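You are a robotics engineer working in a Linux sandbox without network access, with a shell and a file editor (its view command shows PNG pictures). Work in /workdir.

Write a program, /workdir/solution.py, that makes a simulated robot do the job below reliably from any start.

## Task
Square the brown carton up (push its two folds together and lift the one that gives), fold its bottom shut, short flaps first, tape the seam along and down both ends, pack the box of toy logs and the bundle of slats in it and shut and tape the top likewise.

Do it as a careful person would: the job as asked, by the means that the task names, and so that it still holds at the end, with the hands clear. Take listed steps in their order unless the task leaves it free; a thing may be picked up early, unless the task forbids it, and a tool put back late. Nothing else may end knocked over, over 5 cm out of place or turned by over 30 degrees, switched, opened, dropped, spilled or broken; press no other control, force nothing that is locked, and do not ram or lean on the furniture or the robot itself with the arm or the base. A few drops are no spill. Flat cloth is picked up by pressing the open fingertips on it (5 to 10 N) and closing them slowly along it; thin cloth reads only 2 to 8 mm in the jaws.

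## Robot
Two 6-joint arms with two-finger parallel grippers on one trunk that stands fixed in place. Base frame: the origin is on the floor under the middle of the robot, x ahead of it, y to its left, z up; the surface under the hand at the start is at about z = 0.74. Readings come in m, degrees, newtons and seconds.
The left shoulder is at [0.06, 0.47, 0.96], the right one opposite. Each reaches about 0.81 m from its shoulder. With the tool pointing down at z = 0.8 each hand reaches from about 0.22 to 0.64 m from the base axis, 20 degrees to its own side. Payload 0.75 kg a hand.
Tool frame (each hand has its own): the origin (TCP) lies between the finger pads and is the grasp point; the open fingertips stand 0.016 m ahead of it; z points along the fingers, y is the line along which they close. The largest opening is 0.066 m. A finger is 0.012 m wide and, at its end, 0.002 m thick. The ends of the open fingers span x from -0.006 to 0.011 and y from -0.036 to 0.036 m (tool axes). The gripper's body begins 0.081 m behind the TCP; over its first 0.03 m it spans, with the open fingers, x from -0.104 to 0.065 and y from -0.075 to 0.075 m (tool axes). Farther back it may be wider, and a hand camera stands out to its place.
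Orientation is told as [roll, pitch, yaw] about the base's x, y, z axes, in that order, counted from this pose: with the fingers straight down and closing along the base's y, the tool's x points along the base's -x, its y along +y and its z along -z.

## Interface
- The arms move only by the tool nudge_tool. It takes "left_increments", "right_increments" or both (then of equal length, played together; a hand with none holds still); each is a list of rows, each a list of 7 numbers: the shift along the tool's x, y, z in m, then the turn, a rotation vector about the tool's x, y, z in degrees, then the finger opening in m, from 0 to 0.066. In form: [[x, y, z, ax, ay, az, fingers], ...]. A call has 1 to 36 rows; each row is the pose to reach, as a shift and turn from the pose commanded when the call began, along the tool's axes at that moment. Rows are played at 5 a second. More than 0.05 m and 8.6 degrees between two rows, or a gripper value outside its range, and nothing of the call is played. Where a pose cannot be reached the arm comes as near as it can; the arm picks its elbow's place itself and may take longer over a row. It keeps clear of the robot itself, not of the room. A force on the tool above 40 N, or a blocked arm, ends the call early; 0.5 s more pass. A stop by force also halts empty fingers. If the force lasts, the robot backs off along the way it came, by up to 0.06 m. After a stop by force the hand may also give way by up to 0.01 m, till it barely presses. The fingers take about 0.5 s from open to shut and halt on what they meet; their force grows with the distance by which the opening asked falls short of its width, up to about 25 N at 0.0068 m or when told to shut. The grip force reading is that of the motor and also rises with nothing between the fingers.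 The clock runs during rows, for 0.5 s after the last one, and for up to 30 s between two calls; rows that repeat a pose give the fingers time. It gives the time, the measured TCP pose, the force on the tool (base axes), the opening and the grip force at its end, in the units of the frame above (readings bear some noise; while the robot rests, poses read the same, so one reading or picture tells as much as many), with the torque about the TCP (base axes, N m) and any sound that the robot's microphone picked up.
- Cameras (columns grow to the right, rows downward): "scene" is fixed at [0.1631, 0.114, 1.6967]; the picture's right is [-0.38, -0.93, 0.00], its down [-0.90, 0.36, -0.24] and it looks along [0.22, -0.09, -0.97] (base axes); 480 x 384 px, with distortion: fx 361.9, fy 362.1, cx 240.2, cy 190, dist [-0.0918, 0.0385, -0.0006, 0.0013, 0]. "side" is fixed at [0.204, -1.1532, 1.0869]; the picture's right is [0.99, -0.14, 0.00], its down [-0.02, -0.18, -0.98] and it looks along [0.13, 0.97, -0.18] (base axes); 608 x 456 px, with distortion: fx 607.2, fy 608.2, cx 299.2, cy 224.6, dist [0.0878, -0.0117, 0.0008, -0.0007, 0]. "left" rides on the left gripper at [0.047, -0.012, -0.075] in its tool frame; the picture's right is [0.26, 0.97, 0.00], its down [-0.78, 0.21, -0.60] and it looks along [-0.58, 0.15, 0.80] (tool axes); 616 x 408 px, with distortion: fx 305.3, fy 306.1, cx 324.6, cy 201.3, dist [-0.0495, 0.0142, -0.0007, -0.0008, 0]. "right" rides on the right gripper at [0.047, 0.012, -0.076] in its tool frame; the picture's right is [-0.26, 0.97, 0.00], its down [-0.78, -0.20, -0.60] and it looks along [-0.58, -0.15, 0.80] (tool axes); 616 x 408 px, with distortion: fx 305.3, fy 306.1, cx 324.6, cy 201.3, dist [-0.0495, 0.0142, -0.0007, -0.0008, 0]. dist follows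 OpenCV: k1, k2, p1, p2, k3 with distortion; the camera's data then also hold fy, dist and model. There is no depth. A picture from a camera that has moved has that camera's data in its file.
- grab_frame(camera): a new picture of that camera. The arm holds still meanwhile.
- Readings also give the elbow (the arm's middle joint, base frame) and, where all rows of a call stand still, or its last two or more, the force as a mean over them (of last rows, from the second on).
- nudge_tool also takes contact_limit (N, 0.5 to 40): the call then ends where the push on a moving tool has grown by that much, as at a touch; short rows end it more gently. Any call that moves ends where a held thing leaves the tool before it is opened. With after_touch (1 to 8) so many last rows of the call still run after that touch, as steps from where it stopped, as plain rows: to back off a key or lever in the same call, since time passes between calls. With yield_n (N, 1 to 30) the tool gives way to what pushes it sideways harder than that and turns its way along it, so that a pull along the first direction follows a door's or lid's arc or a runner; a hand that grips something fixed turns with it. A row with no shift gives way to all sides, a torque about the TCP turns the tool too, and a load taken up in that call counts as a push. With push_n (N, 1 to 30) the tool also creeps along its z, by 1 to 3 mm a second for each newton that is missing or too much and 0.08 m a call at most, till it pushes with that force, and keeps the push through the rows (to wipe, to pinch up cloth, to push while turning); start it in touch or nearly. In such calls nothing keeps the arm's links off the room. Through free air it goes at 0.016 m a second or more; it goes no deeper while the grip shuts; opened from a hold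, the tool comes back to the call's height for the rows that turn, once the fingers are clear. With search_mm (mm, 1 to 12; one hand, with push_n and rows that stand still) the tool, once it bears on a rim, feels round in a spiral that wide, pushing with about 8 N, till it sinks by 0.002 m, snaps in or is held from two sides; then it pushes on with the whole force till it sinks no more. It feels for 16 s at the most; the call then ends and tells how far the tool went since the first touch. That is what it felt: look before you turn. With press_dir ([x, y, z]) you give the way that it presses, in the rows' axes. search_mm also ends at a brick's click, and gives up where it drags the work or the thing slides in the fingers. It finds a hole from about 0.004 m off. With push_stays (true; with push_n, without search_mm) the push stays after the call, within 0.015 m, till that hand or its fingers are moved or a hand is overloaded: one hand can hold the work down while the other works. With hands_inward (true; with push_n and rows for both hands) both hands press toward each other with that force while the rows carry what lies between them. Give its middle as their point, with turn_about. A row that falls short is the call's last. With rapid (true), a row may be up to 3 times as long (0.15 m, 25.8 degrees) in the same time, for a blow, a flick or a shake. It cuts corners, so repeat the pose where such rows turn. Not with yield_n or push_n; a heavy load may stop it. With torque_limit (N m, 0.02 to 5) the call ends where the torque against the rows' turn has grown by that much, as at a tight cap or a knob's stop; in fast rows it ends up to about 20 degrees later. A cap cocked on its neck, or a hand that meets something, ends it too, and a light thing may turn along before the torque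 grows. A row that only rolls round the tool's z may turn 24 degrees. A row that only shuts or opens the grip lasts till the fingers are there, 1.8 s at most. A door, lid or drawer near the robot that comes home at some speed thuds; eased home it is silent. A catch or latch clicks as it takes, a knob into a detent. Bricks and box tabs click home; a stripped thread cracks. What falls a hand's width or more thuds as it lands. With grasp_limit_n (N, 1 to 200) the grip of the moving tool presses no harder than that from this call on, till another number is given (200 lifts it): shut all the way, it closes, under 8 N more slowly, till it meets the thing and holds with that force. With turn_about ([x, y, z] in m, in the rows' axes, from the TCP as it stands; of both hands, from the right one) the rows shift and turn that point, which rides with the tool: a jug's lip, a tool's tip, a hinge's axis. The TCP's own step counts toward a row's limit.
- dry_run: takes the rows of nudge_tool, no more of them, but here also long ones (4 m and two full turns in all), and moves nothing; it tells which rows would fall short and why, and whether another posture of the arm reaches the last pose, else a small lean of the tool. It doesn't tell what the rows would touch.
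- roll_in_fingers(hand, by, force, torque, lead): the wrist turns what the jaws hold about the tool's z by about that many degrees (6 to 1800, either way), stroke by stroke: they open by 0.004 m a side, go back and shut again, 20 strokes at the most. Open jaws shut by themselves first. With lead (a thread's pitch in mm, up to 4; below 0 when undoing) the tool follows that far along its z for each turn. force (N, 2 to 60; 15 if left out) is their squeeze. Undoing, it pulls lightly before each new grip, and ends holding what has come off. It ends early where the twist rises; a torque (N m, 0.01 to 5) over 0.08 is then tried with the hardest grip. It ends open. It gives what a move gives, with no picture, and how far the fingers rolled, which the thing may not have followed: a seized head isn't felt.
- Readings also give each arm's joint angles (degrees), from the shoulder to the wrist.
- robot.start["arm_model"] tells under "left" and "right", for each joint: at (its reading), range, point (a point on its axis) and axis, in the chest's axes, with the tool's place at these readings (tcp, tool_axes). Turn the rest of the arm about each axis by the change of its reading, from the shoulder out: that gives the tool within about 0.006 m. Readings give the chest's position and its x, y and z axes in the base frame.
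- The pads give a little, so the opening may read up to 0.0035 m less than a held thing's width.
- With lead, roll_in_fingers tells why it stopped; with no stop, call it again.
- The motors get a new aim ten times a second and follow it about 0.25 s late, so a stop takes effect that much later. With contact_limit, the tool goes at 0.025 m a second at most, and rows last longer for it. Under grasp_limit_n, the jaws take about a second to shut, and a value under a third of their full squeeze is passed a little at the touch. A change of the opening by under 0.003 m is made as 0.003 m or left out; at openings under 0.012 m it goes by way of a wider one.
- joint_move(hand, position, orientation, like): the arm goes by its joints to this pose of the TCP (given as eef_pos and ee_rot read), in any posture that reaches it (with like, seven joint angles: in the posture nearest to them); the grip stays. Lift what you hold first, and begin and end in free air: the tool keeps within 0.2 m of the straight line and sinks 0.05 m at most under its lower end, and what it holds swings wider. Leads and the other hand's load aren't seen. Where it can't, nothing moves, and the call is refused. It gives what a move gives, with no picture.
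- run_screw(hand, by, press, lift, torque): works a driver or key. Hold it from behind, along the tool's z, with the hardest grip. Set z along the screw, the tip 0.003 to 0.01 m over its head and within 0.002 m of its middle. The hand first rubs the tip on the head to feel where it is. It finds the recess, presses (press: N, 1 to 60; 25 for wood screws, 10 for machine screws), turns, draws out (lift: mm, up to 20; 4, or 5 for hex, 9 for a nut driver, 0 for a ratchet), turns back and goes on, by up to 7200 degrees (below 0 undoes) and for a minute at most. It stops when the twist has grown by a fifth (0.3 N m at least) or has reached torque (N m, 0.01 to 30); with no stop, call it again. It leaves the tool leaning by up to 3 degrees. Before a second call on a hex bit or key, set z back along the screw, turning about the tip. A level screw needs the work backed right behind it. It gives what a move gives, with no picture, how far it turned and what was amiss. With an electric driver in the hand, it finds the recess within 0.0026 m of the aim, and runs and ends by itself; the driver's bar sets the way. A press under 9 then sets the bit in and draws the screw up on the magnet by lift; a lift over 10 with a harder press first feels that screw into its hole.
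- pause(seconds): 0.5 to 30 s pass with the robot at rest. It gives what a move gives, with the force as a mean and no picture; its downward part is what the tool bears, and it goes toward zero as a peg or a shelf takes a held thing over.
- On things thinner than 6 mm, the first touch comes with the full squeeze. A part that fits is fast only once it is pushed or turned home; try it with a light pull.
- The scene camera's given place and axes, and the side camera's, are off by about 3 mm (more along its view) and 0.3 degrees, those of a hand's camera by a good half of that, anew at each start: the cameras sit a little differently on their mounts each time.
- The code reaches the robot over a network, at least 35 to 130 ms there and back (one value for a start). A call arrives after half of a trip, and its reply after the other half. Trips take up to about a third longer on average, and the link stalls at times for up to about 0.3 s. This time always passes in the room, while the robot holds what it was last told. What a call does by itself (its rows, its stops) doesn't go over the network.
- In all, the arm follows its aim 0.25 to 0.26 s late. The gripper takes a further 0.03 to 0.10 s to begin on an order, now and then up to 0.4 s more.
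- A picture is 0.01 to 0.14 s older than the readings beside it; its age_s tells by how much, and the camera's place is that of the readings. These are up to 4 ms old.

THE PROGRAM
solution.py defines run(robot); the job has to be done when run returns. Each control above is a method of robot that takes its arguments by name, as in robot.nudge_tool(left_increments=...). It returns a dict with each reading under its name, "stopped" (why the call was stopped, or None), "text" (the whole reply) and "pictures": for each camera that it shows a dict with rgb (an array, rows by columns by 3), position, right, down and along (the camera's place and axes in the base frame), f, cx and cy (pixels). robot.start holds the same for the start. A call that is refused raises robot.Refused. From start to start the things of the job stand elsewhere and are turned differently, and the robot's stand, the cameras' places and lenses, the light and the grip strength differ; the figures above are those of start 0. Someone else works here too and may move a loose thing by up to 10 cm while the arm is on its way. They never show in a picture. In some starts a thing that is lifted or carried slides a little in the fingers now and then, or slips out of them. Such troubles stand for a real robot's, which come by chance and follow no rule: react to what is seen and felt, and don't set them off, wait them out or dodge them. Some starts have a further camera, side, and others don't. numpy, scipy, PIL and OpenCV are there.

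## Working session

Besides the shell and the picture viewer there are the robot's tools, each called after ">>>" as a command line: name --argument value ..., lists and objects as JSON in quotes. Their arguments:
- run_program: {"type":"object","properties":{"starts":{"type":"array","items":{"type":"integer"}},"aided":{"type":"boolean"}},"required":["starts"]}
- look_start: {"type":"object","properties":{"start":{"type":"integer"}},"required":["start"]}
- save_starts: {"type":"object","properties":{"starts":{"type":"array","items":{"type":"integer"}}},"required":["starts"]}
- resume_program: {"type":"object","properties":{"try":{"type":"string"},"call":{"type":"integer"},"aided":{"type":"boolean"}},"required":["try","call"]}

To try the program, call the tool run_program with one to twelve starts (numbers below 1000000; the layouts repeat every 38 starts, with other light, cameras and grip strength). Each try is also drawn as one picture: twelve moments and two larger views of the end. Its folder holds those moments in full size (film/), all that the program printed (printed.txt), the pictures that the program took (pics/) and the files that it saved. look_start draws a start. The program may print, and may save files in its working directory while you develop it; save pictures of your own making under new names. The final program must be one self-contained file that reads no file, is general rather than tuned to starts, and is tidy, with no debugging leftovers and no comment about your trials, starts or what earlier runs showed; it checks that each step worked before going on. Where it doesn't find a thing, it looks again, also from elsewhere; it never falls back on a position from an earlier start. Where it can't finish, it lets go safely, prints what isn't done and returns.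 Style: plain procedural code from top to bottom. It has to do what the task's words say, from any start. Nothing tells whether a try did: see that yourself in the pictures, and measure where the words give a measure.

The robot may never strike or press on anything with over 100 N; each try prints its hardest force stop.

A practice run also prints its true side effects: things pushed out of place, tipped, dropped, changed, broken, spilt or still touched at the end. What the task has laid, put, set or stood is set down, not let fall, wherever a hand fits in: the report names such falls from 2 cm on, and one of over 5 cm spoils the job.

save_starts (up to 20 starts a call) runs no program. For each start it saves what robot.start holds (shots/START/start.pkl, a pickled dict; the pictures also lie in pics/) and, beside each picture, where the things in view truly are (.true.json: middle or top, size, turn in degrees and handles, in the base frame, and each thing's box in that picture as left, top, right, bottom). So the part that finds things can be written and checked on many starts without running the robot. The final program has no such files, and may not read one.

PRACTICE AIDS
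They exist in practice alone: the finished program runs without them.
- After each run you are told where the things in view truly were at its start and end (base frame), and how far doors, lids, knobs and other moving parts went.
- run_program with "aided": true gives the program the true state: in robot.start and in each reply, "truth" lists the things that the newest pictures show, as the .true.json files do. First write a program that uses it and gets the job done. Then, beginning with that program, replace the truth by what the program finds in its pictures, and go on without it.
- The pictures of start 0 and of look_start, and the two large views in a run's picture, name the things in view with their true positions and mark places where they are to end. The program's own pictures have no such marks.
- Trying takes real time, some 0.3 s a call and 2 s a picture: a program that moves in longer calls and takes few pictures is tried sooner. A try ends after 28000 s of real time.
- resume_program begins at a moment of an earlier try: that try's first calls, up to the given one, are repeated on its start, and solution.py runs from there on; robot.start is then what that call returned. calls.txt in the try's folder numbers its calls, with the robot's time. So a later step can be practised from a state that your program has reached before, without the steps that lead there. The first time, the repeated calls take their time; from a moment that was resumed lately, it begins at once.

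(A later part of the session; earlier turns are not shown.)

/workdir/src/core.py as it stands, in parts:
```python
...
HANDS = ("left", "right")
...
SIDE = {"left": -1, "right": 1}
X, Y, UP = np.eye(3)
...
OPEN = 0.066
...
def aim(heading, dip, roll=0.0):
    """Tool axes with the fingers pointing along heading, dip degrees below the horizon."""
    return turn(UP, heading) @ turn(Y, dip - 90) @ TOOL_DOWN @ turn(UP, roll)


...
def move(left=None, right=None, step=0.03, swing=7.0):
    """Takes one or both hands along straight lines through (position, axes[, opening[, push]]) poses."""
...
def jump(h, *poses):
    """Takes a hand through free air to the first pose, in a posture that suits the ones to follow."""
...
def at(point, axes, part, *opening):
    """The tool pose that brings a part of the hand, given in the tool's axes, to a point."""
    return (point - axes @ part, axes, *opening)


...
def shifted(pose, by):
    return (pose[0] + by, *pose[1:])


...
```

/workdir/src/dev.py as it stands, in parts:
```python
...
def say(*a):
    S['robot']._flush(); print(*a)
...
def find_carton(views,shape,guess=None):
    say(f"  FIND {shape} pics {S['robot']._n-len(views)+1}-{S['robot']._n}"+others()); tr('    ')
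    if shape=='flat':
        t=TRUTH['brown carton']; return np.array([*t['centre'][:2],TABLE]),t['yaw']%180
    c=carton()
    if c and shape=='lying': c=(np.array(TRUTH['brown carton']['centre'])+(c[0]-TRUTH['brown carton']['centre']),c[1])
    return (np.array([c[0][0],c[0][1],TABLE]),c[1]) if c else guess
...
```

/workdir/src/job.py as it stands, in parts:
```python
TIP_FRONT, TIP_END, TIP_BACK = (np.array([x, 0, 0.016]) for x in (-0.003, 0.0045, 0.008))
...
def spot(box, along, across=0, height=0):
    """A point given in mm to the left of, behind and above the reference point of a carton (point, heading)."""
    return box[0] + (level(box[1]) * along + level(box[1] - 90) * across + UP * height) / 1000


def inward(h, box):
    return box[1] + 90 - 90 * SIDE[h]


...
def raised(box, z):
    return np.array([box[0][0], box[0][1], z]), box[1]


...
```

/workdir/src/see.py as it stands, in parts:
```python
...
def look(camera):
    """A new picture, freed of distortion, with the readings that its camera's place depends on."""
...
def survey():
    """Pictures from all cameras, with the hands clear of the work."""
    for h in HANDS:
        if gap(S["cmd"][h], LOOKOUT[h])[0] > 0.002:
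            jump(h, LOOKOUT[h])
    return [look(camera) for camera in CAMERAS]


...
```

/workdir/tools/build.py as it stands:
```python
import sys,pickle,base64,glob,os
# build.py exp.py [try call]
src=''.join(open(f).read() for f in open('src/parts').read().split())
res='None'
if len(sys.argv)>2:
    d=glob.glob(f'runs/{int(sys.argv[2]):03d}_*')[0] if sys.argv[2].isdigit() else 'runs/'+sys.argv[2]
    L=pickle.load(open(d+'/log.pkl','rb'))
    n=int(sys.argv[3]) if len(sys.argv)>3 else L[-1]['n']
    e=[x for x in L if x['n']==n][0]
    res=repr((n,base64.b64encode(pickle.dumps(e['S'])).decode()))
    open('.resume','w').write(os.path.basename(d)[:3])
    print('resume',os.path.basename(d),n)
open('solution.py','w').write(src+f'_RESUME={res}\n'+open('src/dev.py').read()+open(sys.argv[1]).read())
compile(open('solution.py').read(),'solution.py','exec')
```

View /workdir/v/a.png

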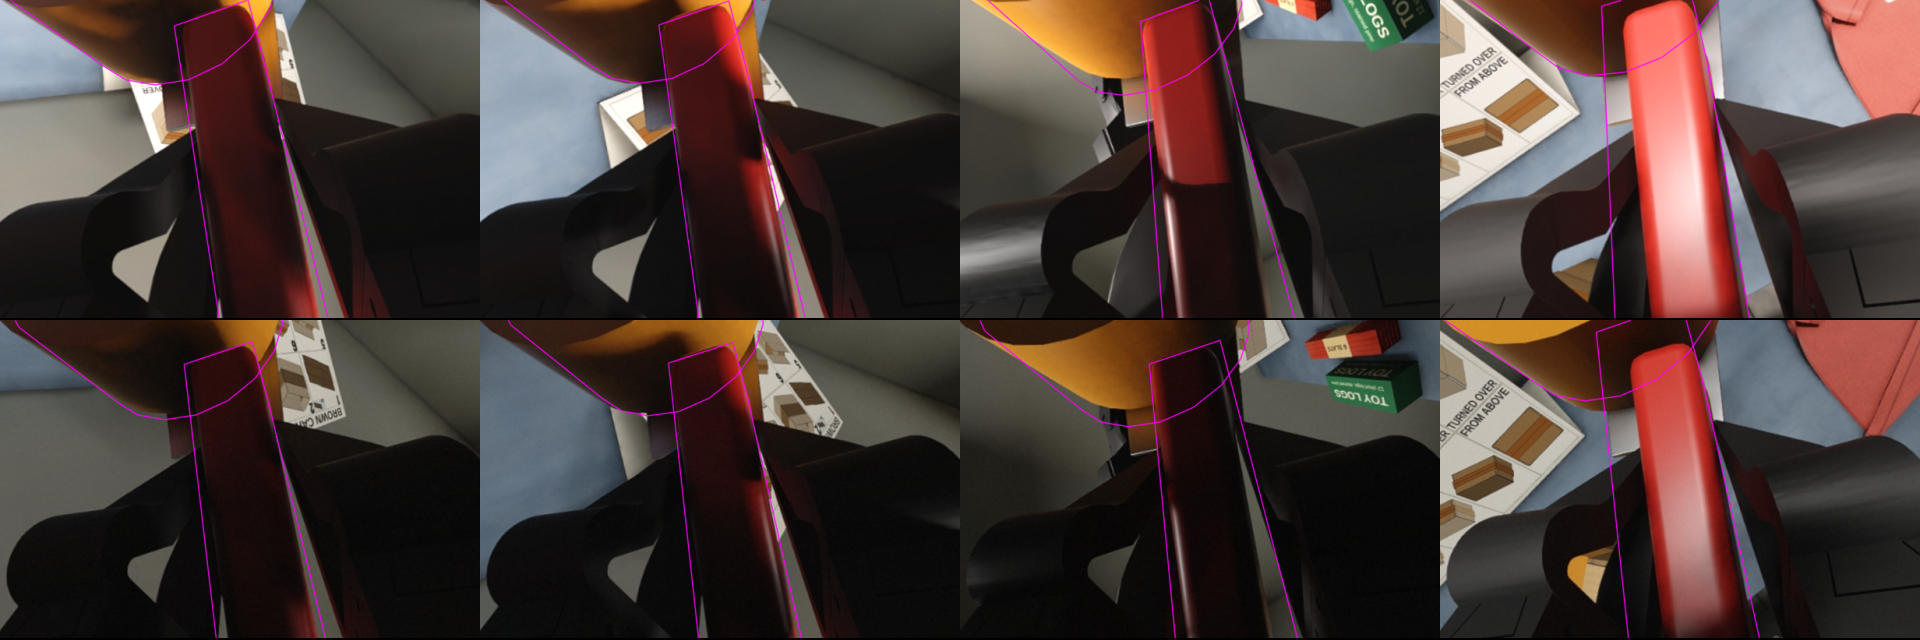

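```bash
cd /workdir && cat > exp/k2.py <<'E'
def experiment():
    v=survey(); box=find_carton(v,'shut'); lid=raised(box,TOP)
    for along,z,across,twist in ((200,0,0,0),(170,10,0,0),(170,0,70,35),(150,0,110,70)):
        for h in HANDS:
            p=at(spot(lid,-SIDE[h]*along,-SIDE[h]*across*(1 if h=='left' else 1),z),aim(inward(h,lid)+twist,62),TIP_BACK,OPEN)
            try:
                jump(h,shifted(p,UP*0.15),p); move(**{h:p}); look(h); move(**{h:shifted(p,UP*0.15)})
            except Unfinished as e: say(e)
TOP=0.832
E
python3 tools/build.py exp/k2.py 067_start32 317
```

```text
resume 067_start32 317
```

>>> resume_program --try "067_start32" --call 317 --aided true

```text
start 32: the program ran to its end; ended at 555 s after 3 calls; force stops 4, the hardest at 41 N; side effects: order slats on the floor; order slats was dropped, not set down; picture: runs/080_start32/film.png
truly, at the start (base frame, m): box of toy logs middle [0.397, 0.136, 0.761], turned 109.0 degrees; brown carton inside top [0.447, -0.077, 0.813], turned -92.0 degrees; bundle of slats middle [0.575, 0.123, 0.755], turned -20.0 degrees; packing scale tare button middle [0.385, 0.741, 0.899], slid to -0.0 (shut 0.0, open 0.002); packing scale middle [0.33, 0.827, 0.889], turned 0.0 degrees; notepad middle [0.1, 0.827, 0.884], turned 2.0 degrees; brown carton back bottom flap middle [0.4, -0.216, 0.751], turned to 0.0 degrees (shut 90.0, open 0.0); brown carton front bottom flap middle [0.405, -0.076, 0.742], turned to 0.0 degrees (shut 90.0, open 0.0); brown carton left bottom flap middle [0.41, -0.041, 0.748], turned to 0.0 degrees (shut 90.0, open 0.0); brown carton right bottom flap middle [0.403, -0.251, 0.744], turned to -0.0 degrees (shut 90.0, open 0.0); brown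 carton back wall middle [0.482, -0.218, 0.751], turned to 178.0 degrees (shut 90.0, open 0.0); brown carton left wall middle [0.487, -0.043, 0.748], turned to 2.0 degrees (shut 90.0, open 0.0); brown carton right wall middle [0.481, -0.254, 0.744], turned to 2.0 degrees (shut 90.0, open 0.0); brown carton back top flap middle [0.563, -0.221, 0.751], turned to 0.0 degrees (shut 90.0, open 0.0); right finishing bench drawer middle [0.079, 0.814, 0.759], slid to 0.0 (shut 0.0, open 0.385); brown carton front top flap middle [0.568, -0.081, 0.742], turned to 0.0 degrees (shut 90.0, open 0.0)
truly, at the end (base frame, m): brown carton middle [0.54, -0.244, 0.856], turned -26.0 degrees; box of toy logs middle [0.386, -0.144, 0.761], turned 112.0 degrees; brown carton inside top [0.572, -0.18, 0.896], turned -26.0 degrees; bundle of slats middle [0.288, -0.172, 0.015], turned 76.0 degrees; brown carton front bottom flap middle [0.553, -0.22, 0.925], turned to 49.5 degrees (shut 90.0, open 0.0); brown carton right bottom flap middle [0.636, -0.212, 0.9], turned to 86.8 degrees (shut 90.0, open 0.0); brown carton back bottom flap middle [0.593, -0.14, 0.925], turned to 49.5 degrees (shut 90.0, open 0.0); brown carton left bottom flap middle [0.509, -0.148, 0.9], turned to 86.8 degrees (shut 90.0, open 0.0); brown carton right wall middle [0.668, -0.227, 0.856], turned to 89.8 degrees (shut 90.0, open 0.0); red tape gun middle [0.563, -0.412, 0.769], turned -1.0 degrees; brown carton front top flap middle [0.539, -0.248, 0.775], turned to -6.1 degrees (shut 90.0, open 0.0); brown carton left wall middle [0.477, -0.132, 0.856], turned to 89.8 degrees (shut 90.0, open 0.0); brown carton back wall middle [0.605, -0.116, 0.856], turned to 90.2 degrees (shut 90.0, open 0.0); brown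 carton right top flap middle [0.667, -0.227, 0.779], turned to 1.3 degrees (shut 90.0, open 0.0); brown carton left top flap middle [0.476, -0.132, 0.779], turned to -1.3 degrees (shut 90.0, open 0.0)
truly, parts that move: packing scale tare button slides from 0 (shut) to 2 (open) mm: -0 at the start, -0 to -0 on the way, -0 at the end; brown carton back bottom flap turns from 90 (shut) to 0 (open) degrees: 0 at the start, 0 to 90.3 on the way, 49.5 at the end; brown carton front bottom flap turns from 90 (shut) to 0 (open) degrees: 0 at the start, 0 to 88.5 on the way, 49.5 at the end; brown carton left bottom flap turns from 90 (shut) to 0 (open) degrees: 0 at the start, 0 to 125.7 on the way, 86.8 at the end; brown carton right bottom flap turns from 90 (shut) to 0 (open) degrees: -0 at the start, -0 to 126.2 on the way, 86.8 at the end; brown carton back wall turns from 90 (shut) to 0 (open) degrees: 178 at the start, 45 to 178 on the way, 90.2 at the end; brown carton left wall turns from 90 (shut) to 0 (open) degrees: 2 at the start, 2 to 135 on the way, 89.8 at the end; brown carton right wall turns from 90 (shut) to 0 (open) degrees: 2 at the start, 2 to 135 on the way, 89.8 at the end
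```

View /workdir/runs/080_start32/film.png

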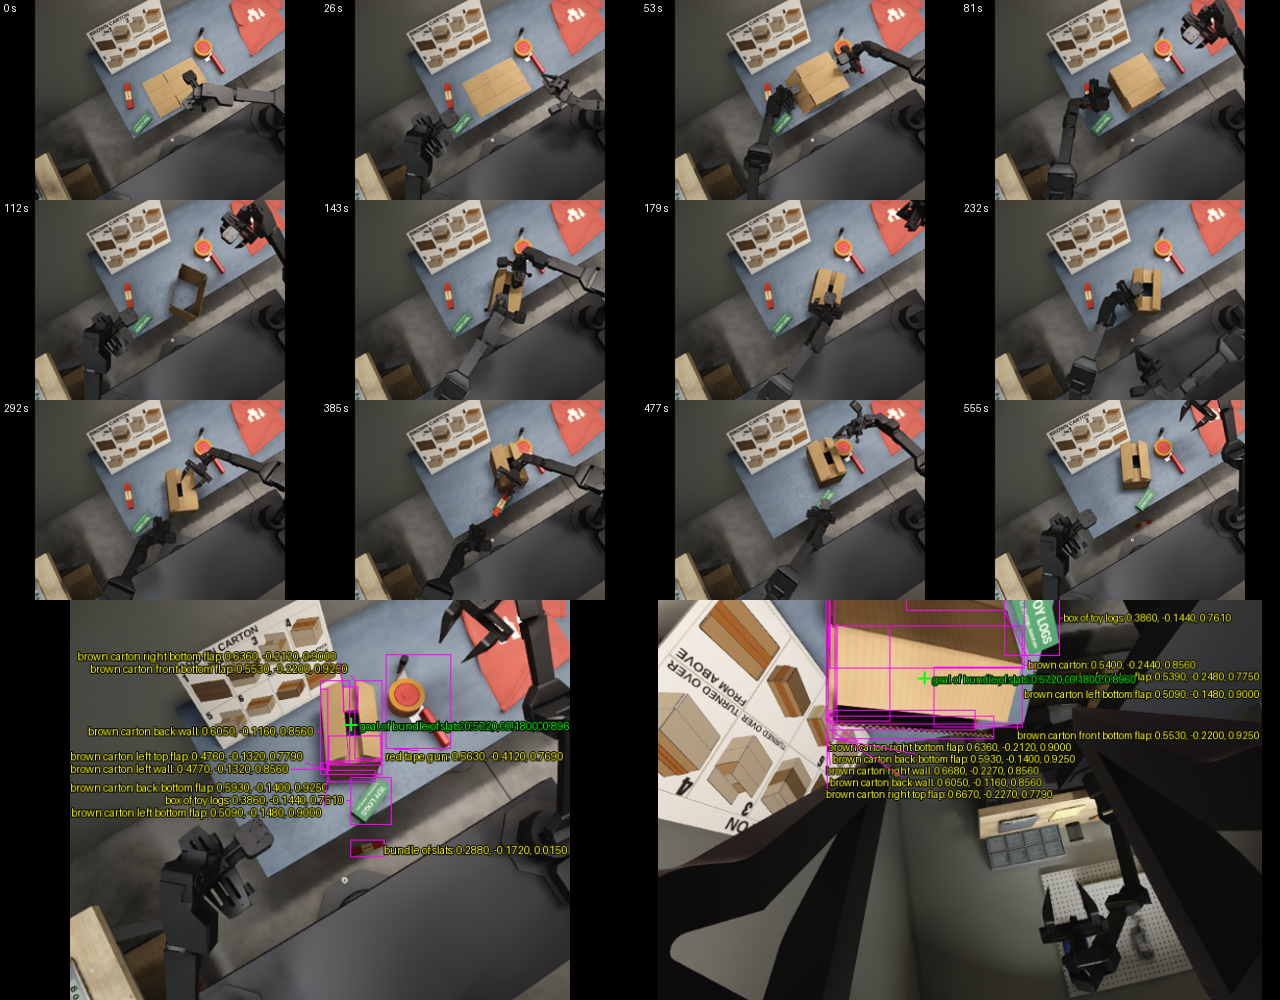

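```bash
cd /workdir && cat runs/080_start32/log.txt | tail -8; ls runs/080_start32 runs/080_start32/film; sed -n 100,135p runs/080_start32/calls.txt | cut -c1-150; echo; sed -n 100,135p runs/067_start32/calls.txt | cut -c1-150
```

```text
the left hand can't reach [ 0.393 -0.09   1.   ] and go on from there
the right hand can't reach [ 0.752 -0.27   1.   ] and go on from there
the left hand can't reach [ 0.42  -0.104  1.01 ] and go on from there
the right hand can't reach [ 0.725 -0.256  1.01 ] and go on from there
the left hand can't reach [ 0.451 -0.041  1.   ] and go on from there
the right hand can't reach [ 0.694 -0.319  1.   ] and go on from there
the left hand can't reach [ 0.487 -0.015  1.   ] and go on from there
the right hand can't reach [ 0.658 -0.345  1.   ] and go on from there
runs/080_start32:
calls.txt
film
film.png
log.pkl
log.txt
p0318_scene.json
p0318_scene.png
p0319_left.json
p0319_left.png
p0320_right.json
p0320_right.png
pics
printed.txt
solution.py

runs/080_start32/film:
00_0s.png
01_26s.png
02_53s.png
03_81s.png
04_112s.png
05_143s.png
06_179s.png
07_232s.png
08_292s.png
09_385s.png
10_477s.png
11_555s.png
100 174.7 s nudge_tool
101 178.9 s nudge_tool
102 181.2 s nudge_tool
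103 181.3 s grab_frame
104 181.4 s grab_frame
105 184.2 s nudge_tool
106 184.2 s grab_frame
107 184.3 s grab_frame
108 184.4 s grab_frame
109 186.6 s nudge_tool
110 186.6 s grab_frame
111 191.2 s nudge_tool
112 191.3 s grab_frame
113 199.1 s nudge_tool
114 200.2 s nudge_tool
115 200.3 s grab_frame
116 205.5 s nudge_tool
117 208.1 s nudge_tool
118 212.5 s nudge_tool
119 212.5 s grab_frame
120 220.3 s nudge_tool
121 225.3 s nudge_tool
122 225.4 s grab_frame
123 225.5 s grab_frame
124 225.5 s grab_frame
125 228.3 s nudge_tool
126 228.4 s grab_frame
127 232.2 s nudge_tool
128 232.2 s grab_frame
129 238.0 s nudge_tool
130 238.1 s grab_frame
131 241.3 s nudge_tool
132 241.4 s grab_frame
133 245.8 s nudge_tool
134 249.9 s nudge_tool
135 250.9 s nudge_tool

100 176.2 s nudge_tool
101 180.4 s nudge_tool
102 183.0 s nudge_tool
103 183.0 s grab_frame
104 183.1 s grab_frame
105 185.9 s nudge_tool
106 185.9 s grab_frame
107 186.0 s grab_frame
108 186.1 s grab_frame
109 188.3 s nudge_tool
110 188.3 s grab_frame
111 193.0 s nudge_tool
112 193.1 s grab_frame
113 201.0 s nudge_tool
114 202.2 s nudge_tool
115 202.2 s grab_frame
116 207.5 s nudge_tool
117 210.1 s nudge_tool
118 214.5 s nudge_tool
119 214.6 s grab_frame
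120 222.4 s nudge_tool
121 227.4 s nudge_tool
122 227.5 s grab_frame
123 227.6 s grab_frame
124 227.7 s grab_frame
125 230.4 s nudge_tool
126 230.5 s grab_frame
127 234.3 s nudge_tool
128 234.3 s grab_frame
129 239.9 s nudge_tool
130 240.0 s grab_frame
131 243.2 s nudge_tool
132 243.3 s grab_frame
133 247.7 s nudge_tool
134 251.8 s nudge_tool
135 258.0 s nudge_tool
```

```bash
cd /workdir && paste <(cut -c1-40 runs/080_start32/calls.txt) <(cut -c1-40 runs/067_start32/calls.txt) | awk '{d=$2-$6; if (NR==1 || (d-p)^2>0.05) print; p=d}' | head -12; sed -n 60,78p runs/067_start32/log.txt | cut -c1-160
```

```text
1 2.2 s nudge_tool	1 2.2 s nudge_tool
60 105.6 s joint_move	60 105.8 s joint_move
76 131.5 s nudge_tool	76 132.2 s nudge_tool
77 135.8 s nudge_tool	77 136.9 s nudge_tool
81 140.4 s nudge_tool	81 141.2 s nudge_tool
97 166.6 s nudge_tool	97 168.1 s nudge_tool
102 181.2 s nudge_tool	102 183.0 s nudge_tool
135 250.9 s nudge_tool	135 258.0 s nudge_tool
139 252.7 s nudge_tool	139 262.7 s nudge_tool
140 253.7 s nudge_tool	140 264.9 s nudge_tool
149 268.8 s joint_move	149 280.6 s joint_move
159 291.7 s nudge_tool	159 304.9 s nudge_tool
#72 t124 | l [334 -84 903] e[1 1 -4] a0.3 F[3 -3 10] w57.0 | r [455 -207 903] e[-3 1 -4] a0.7 F[1 3 6] w55.8
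  pic 73 short bb=0 fb=1 lb=126 rb=121 bt=1 ft=1 lw=89 | C[ 395 -147  856] y136
#74 t127 | l [297 -47 970] e[1 0 1] a0.2 F[4 -9 -1] w57.0 | r [495 -245 969] e[0 0 0] a0.2 F[-17 -3 -2] w55.8
#75 t130 | l [378 -41 948] e[0 1 -1] a0.3 F[-5 9 -1] w64.0 | r [412 -251 948] e[-1 -1 -1] a0.4 F[12 2 -1] w65.8
#76 t132 | l [375 -53 925] e[1 -1 2] a2.4 F[-3 8 24] w64.3 | r [414 -238 923] e[-2 2 0] a2.7 F[-8 -2 20] w64.5
#77 t137 | l [364 -69 922] e[10 2 -3] a0.6 F[9 -5 25] w48.9 | r [428 -214 921] e[-9 7 -5] a2.3 F[-12  0 20] w49.7
  pic 78 rolled bb=64 fb=66 lb=112 rb=111 bt=9 lw=93 | C[ 397 -144  856] y132
#79 t140 | r [438 -234 931] e[-5 4 0] a0.9 F[9 6 6] w64.5
  pic 80 out bb=65 fb=66 lb=113 rb=89 bt=8 lw=92 | C[ 395 -144  856] y133
#81 t141 | r [440 -233 911] e[-3 4 1] a1.5 F[4 1 28] w65.1
#82 t144 | l [353 -52 929] e[5 1 -2] a0.6 F[-4 10 4] w66.0
  pic 83 out bb=65 lb=94 bt=4 lw=93 | C[ 392 -144  856] y134
#84 t146 | l [350 -54 911] e[2 0 1] a0.4 F[0 0 21] w65.8
  pic 85 down bt=4 lw=93 | C[ 392 -144  856] y134
#86 t152 | l [359 -92 970] e[0 0 1] a0.3 F[-5 10 -1] w66.0
#87 t155 | l [358 -98 923] e[4 2 2] a0.3 F[-2 6 25] w66.0
#88 t158 | r [513 -307 1000] e[-2 -2 0] a0.3 F[-17 -2 -4] w63.7
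#89 t160 | r [460 -360 1147] e[0 0 -3] a0.6 F[8 2 4] w63.7
  FIND sealed pics 90-91
```

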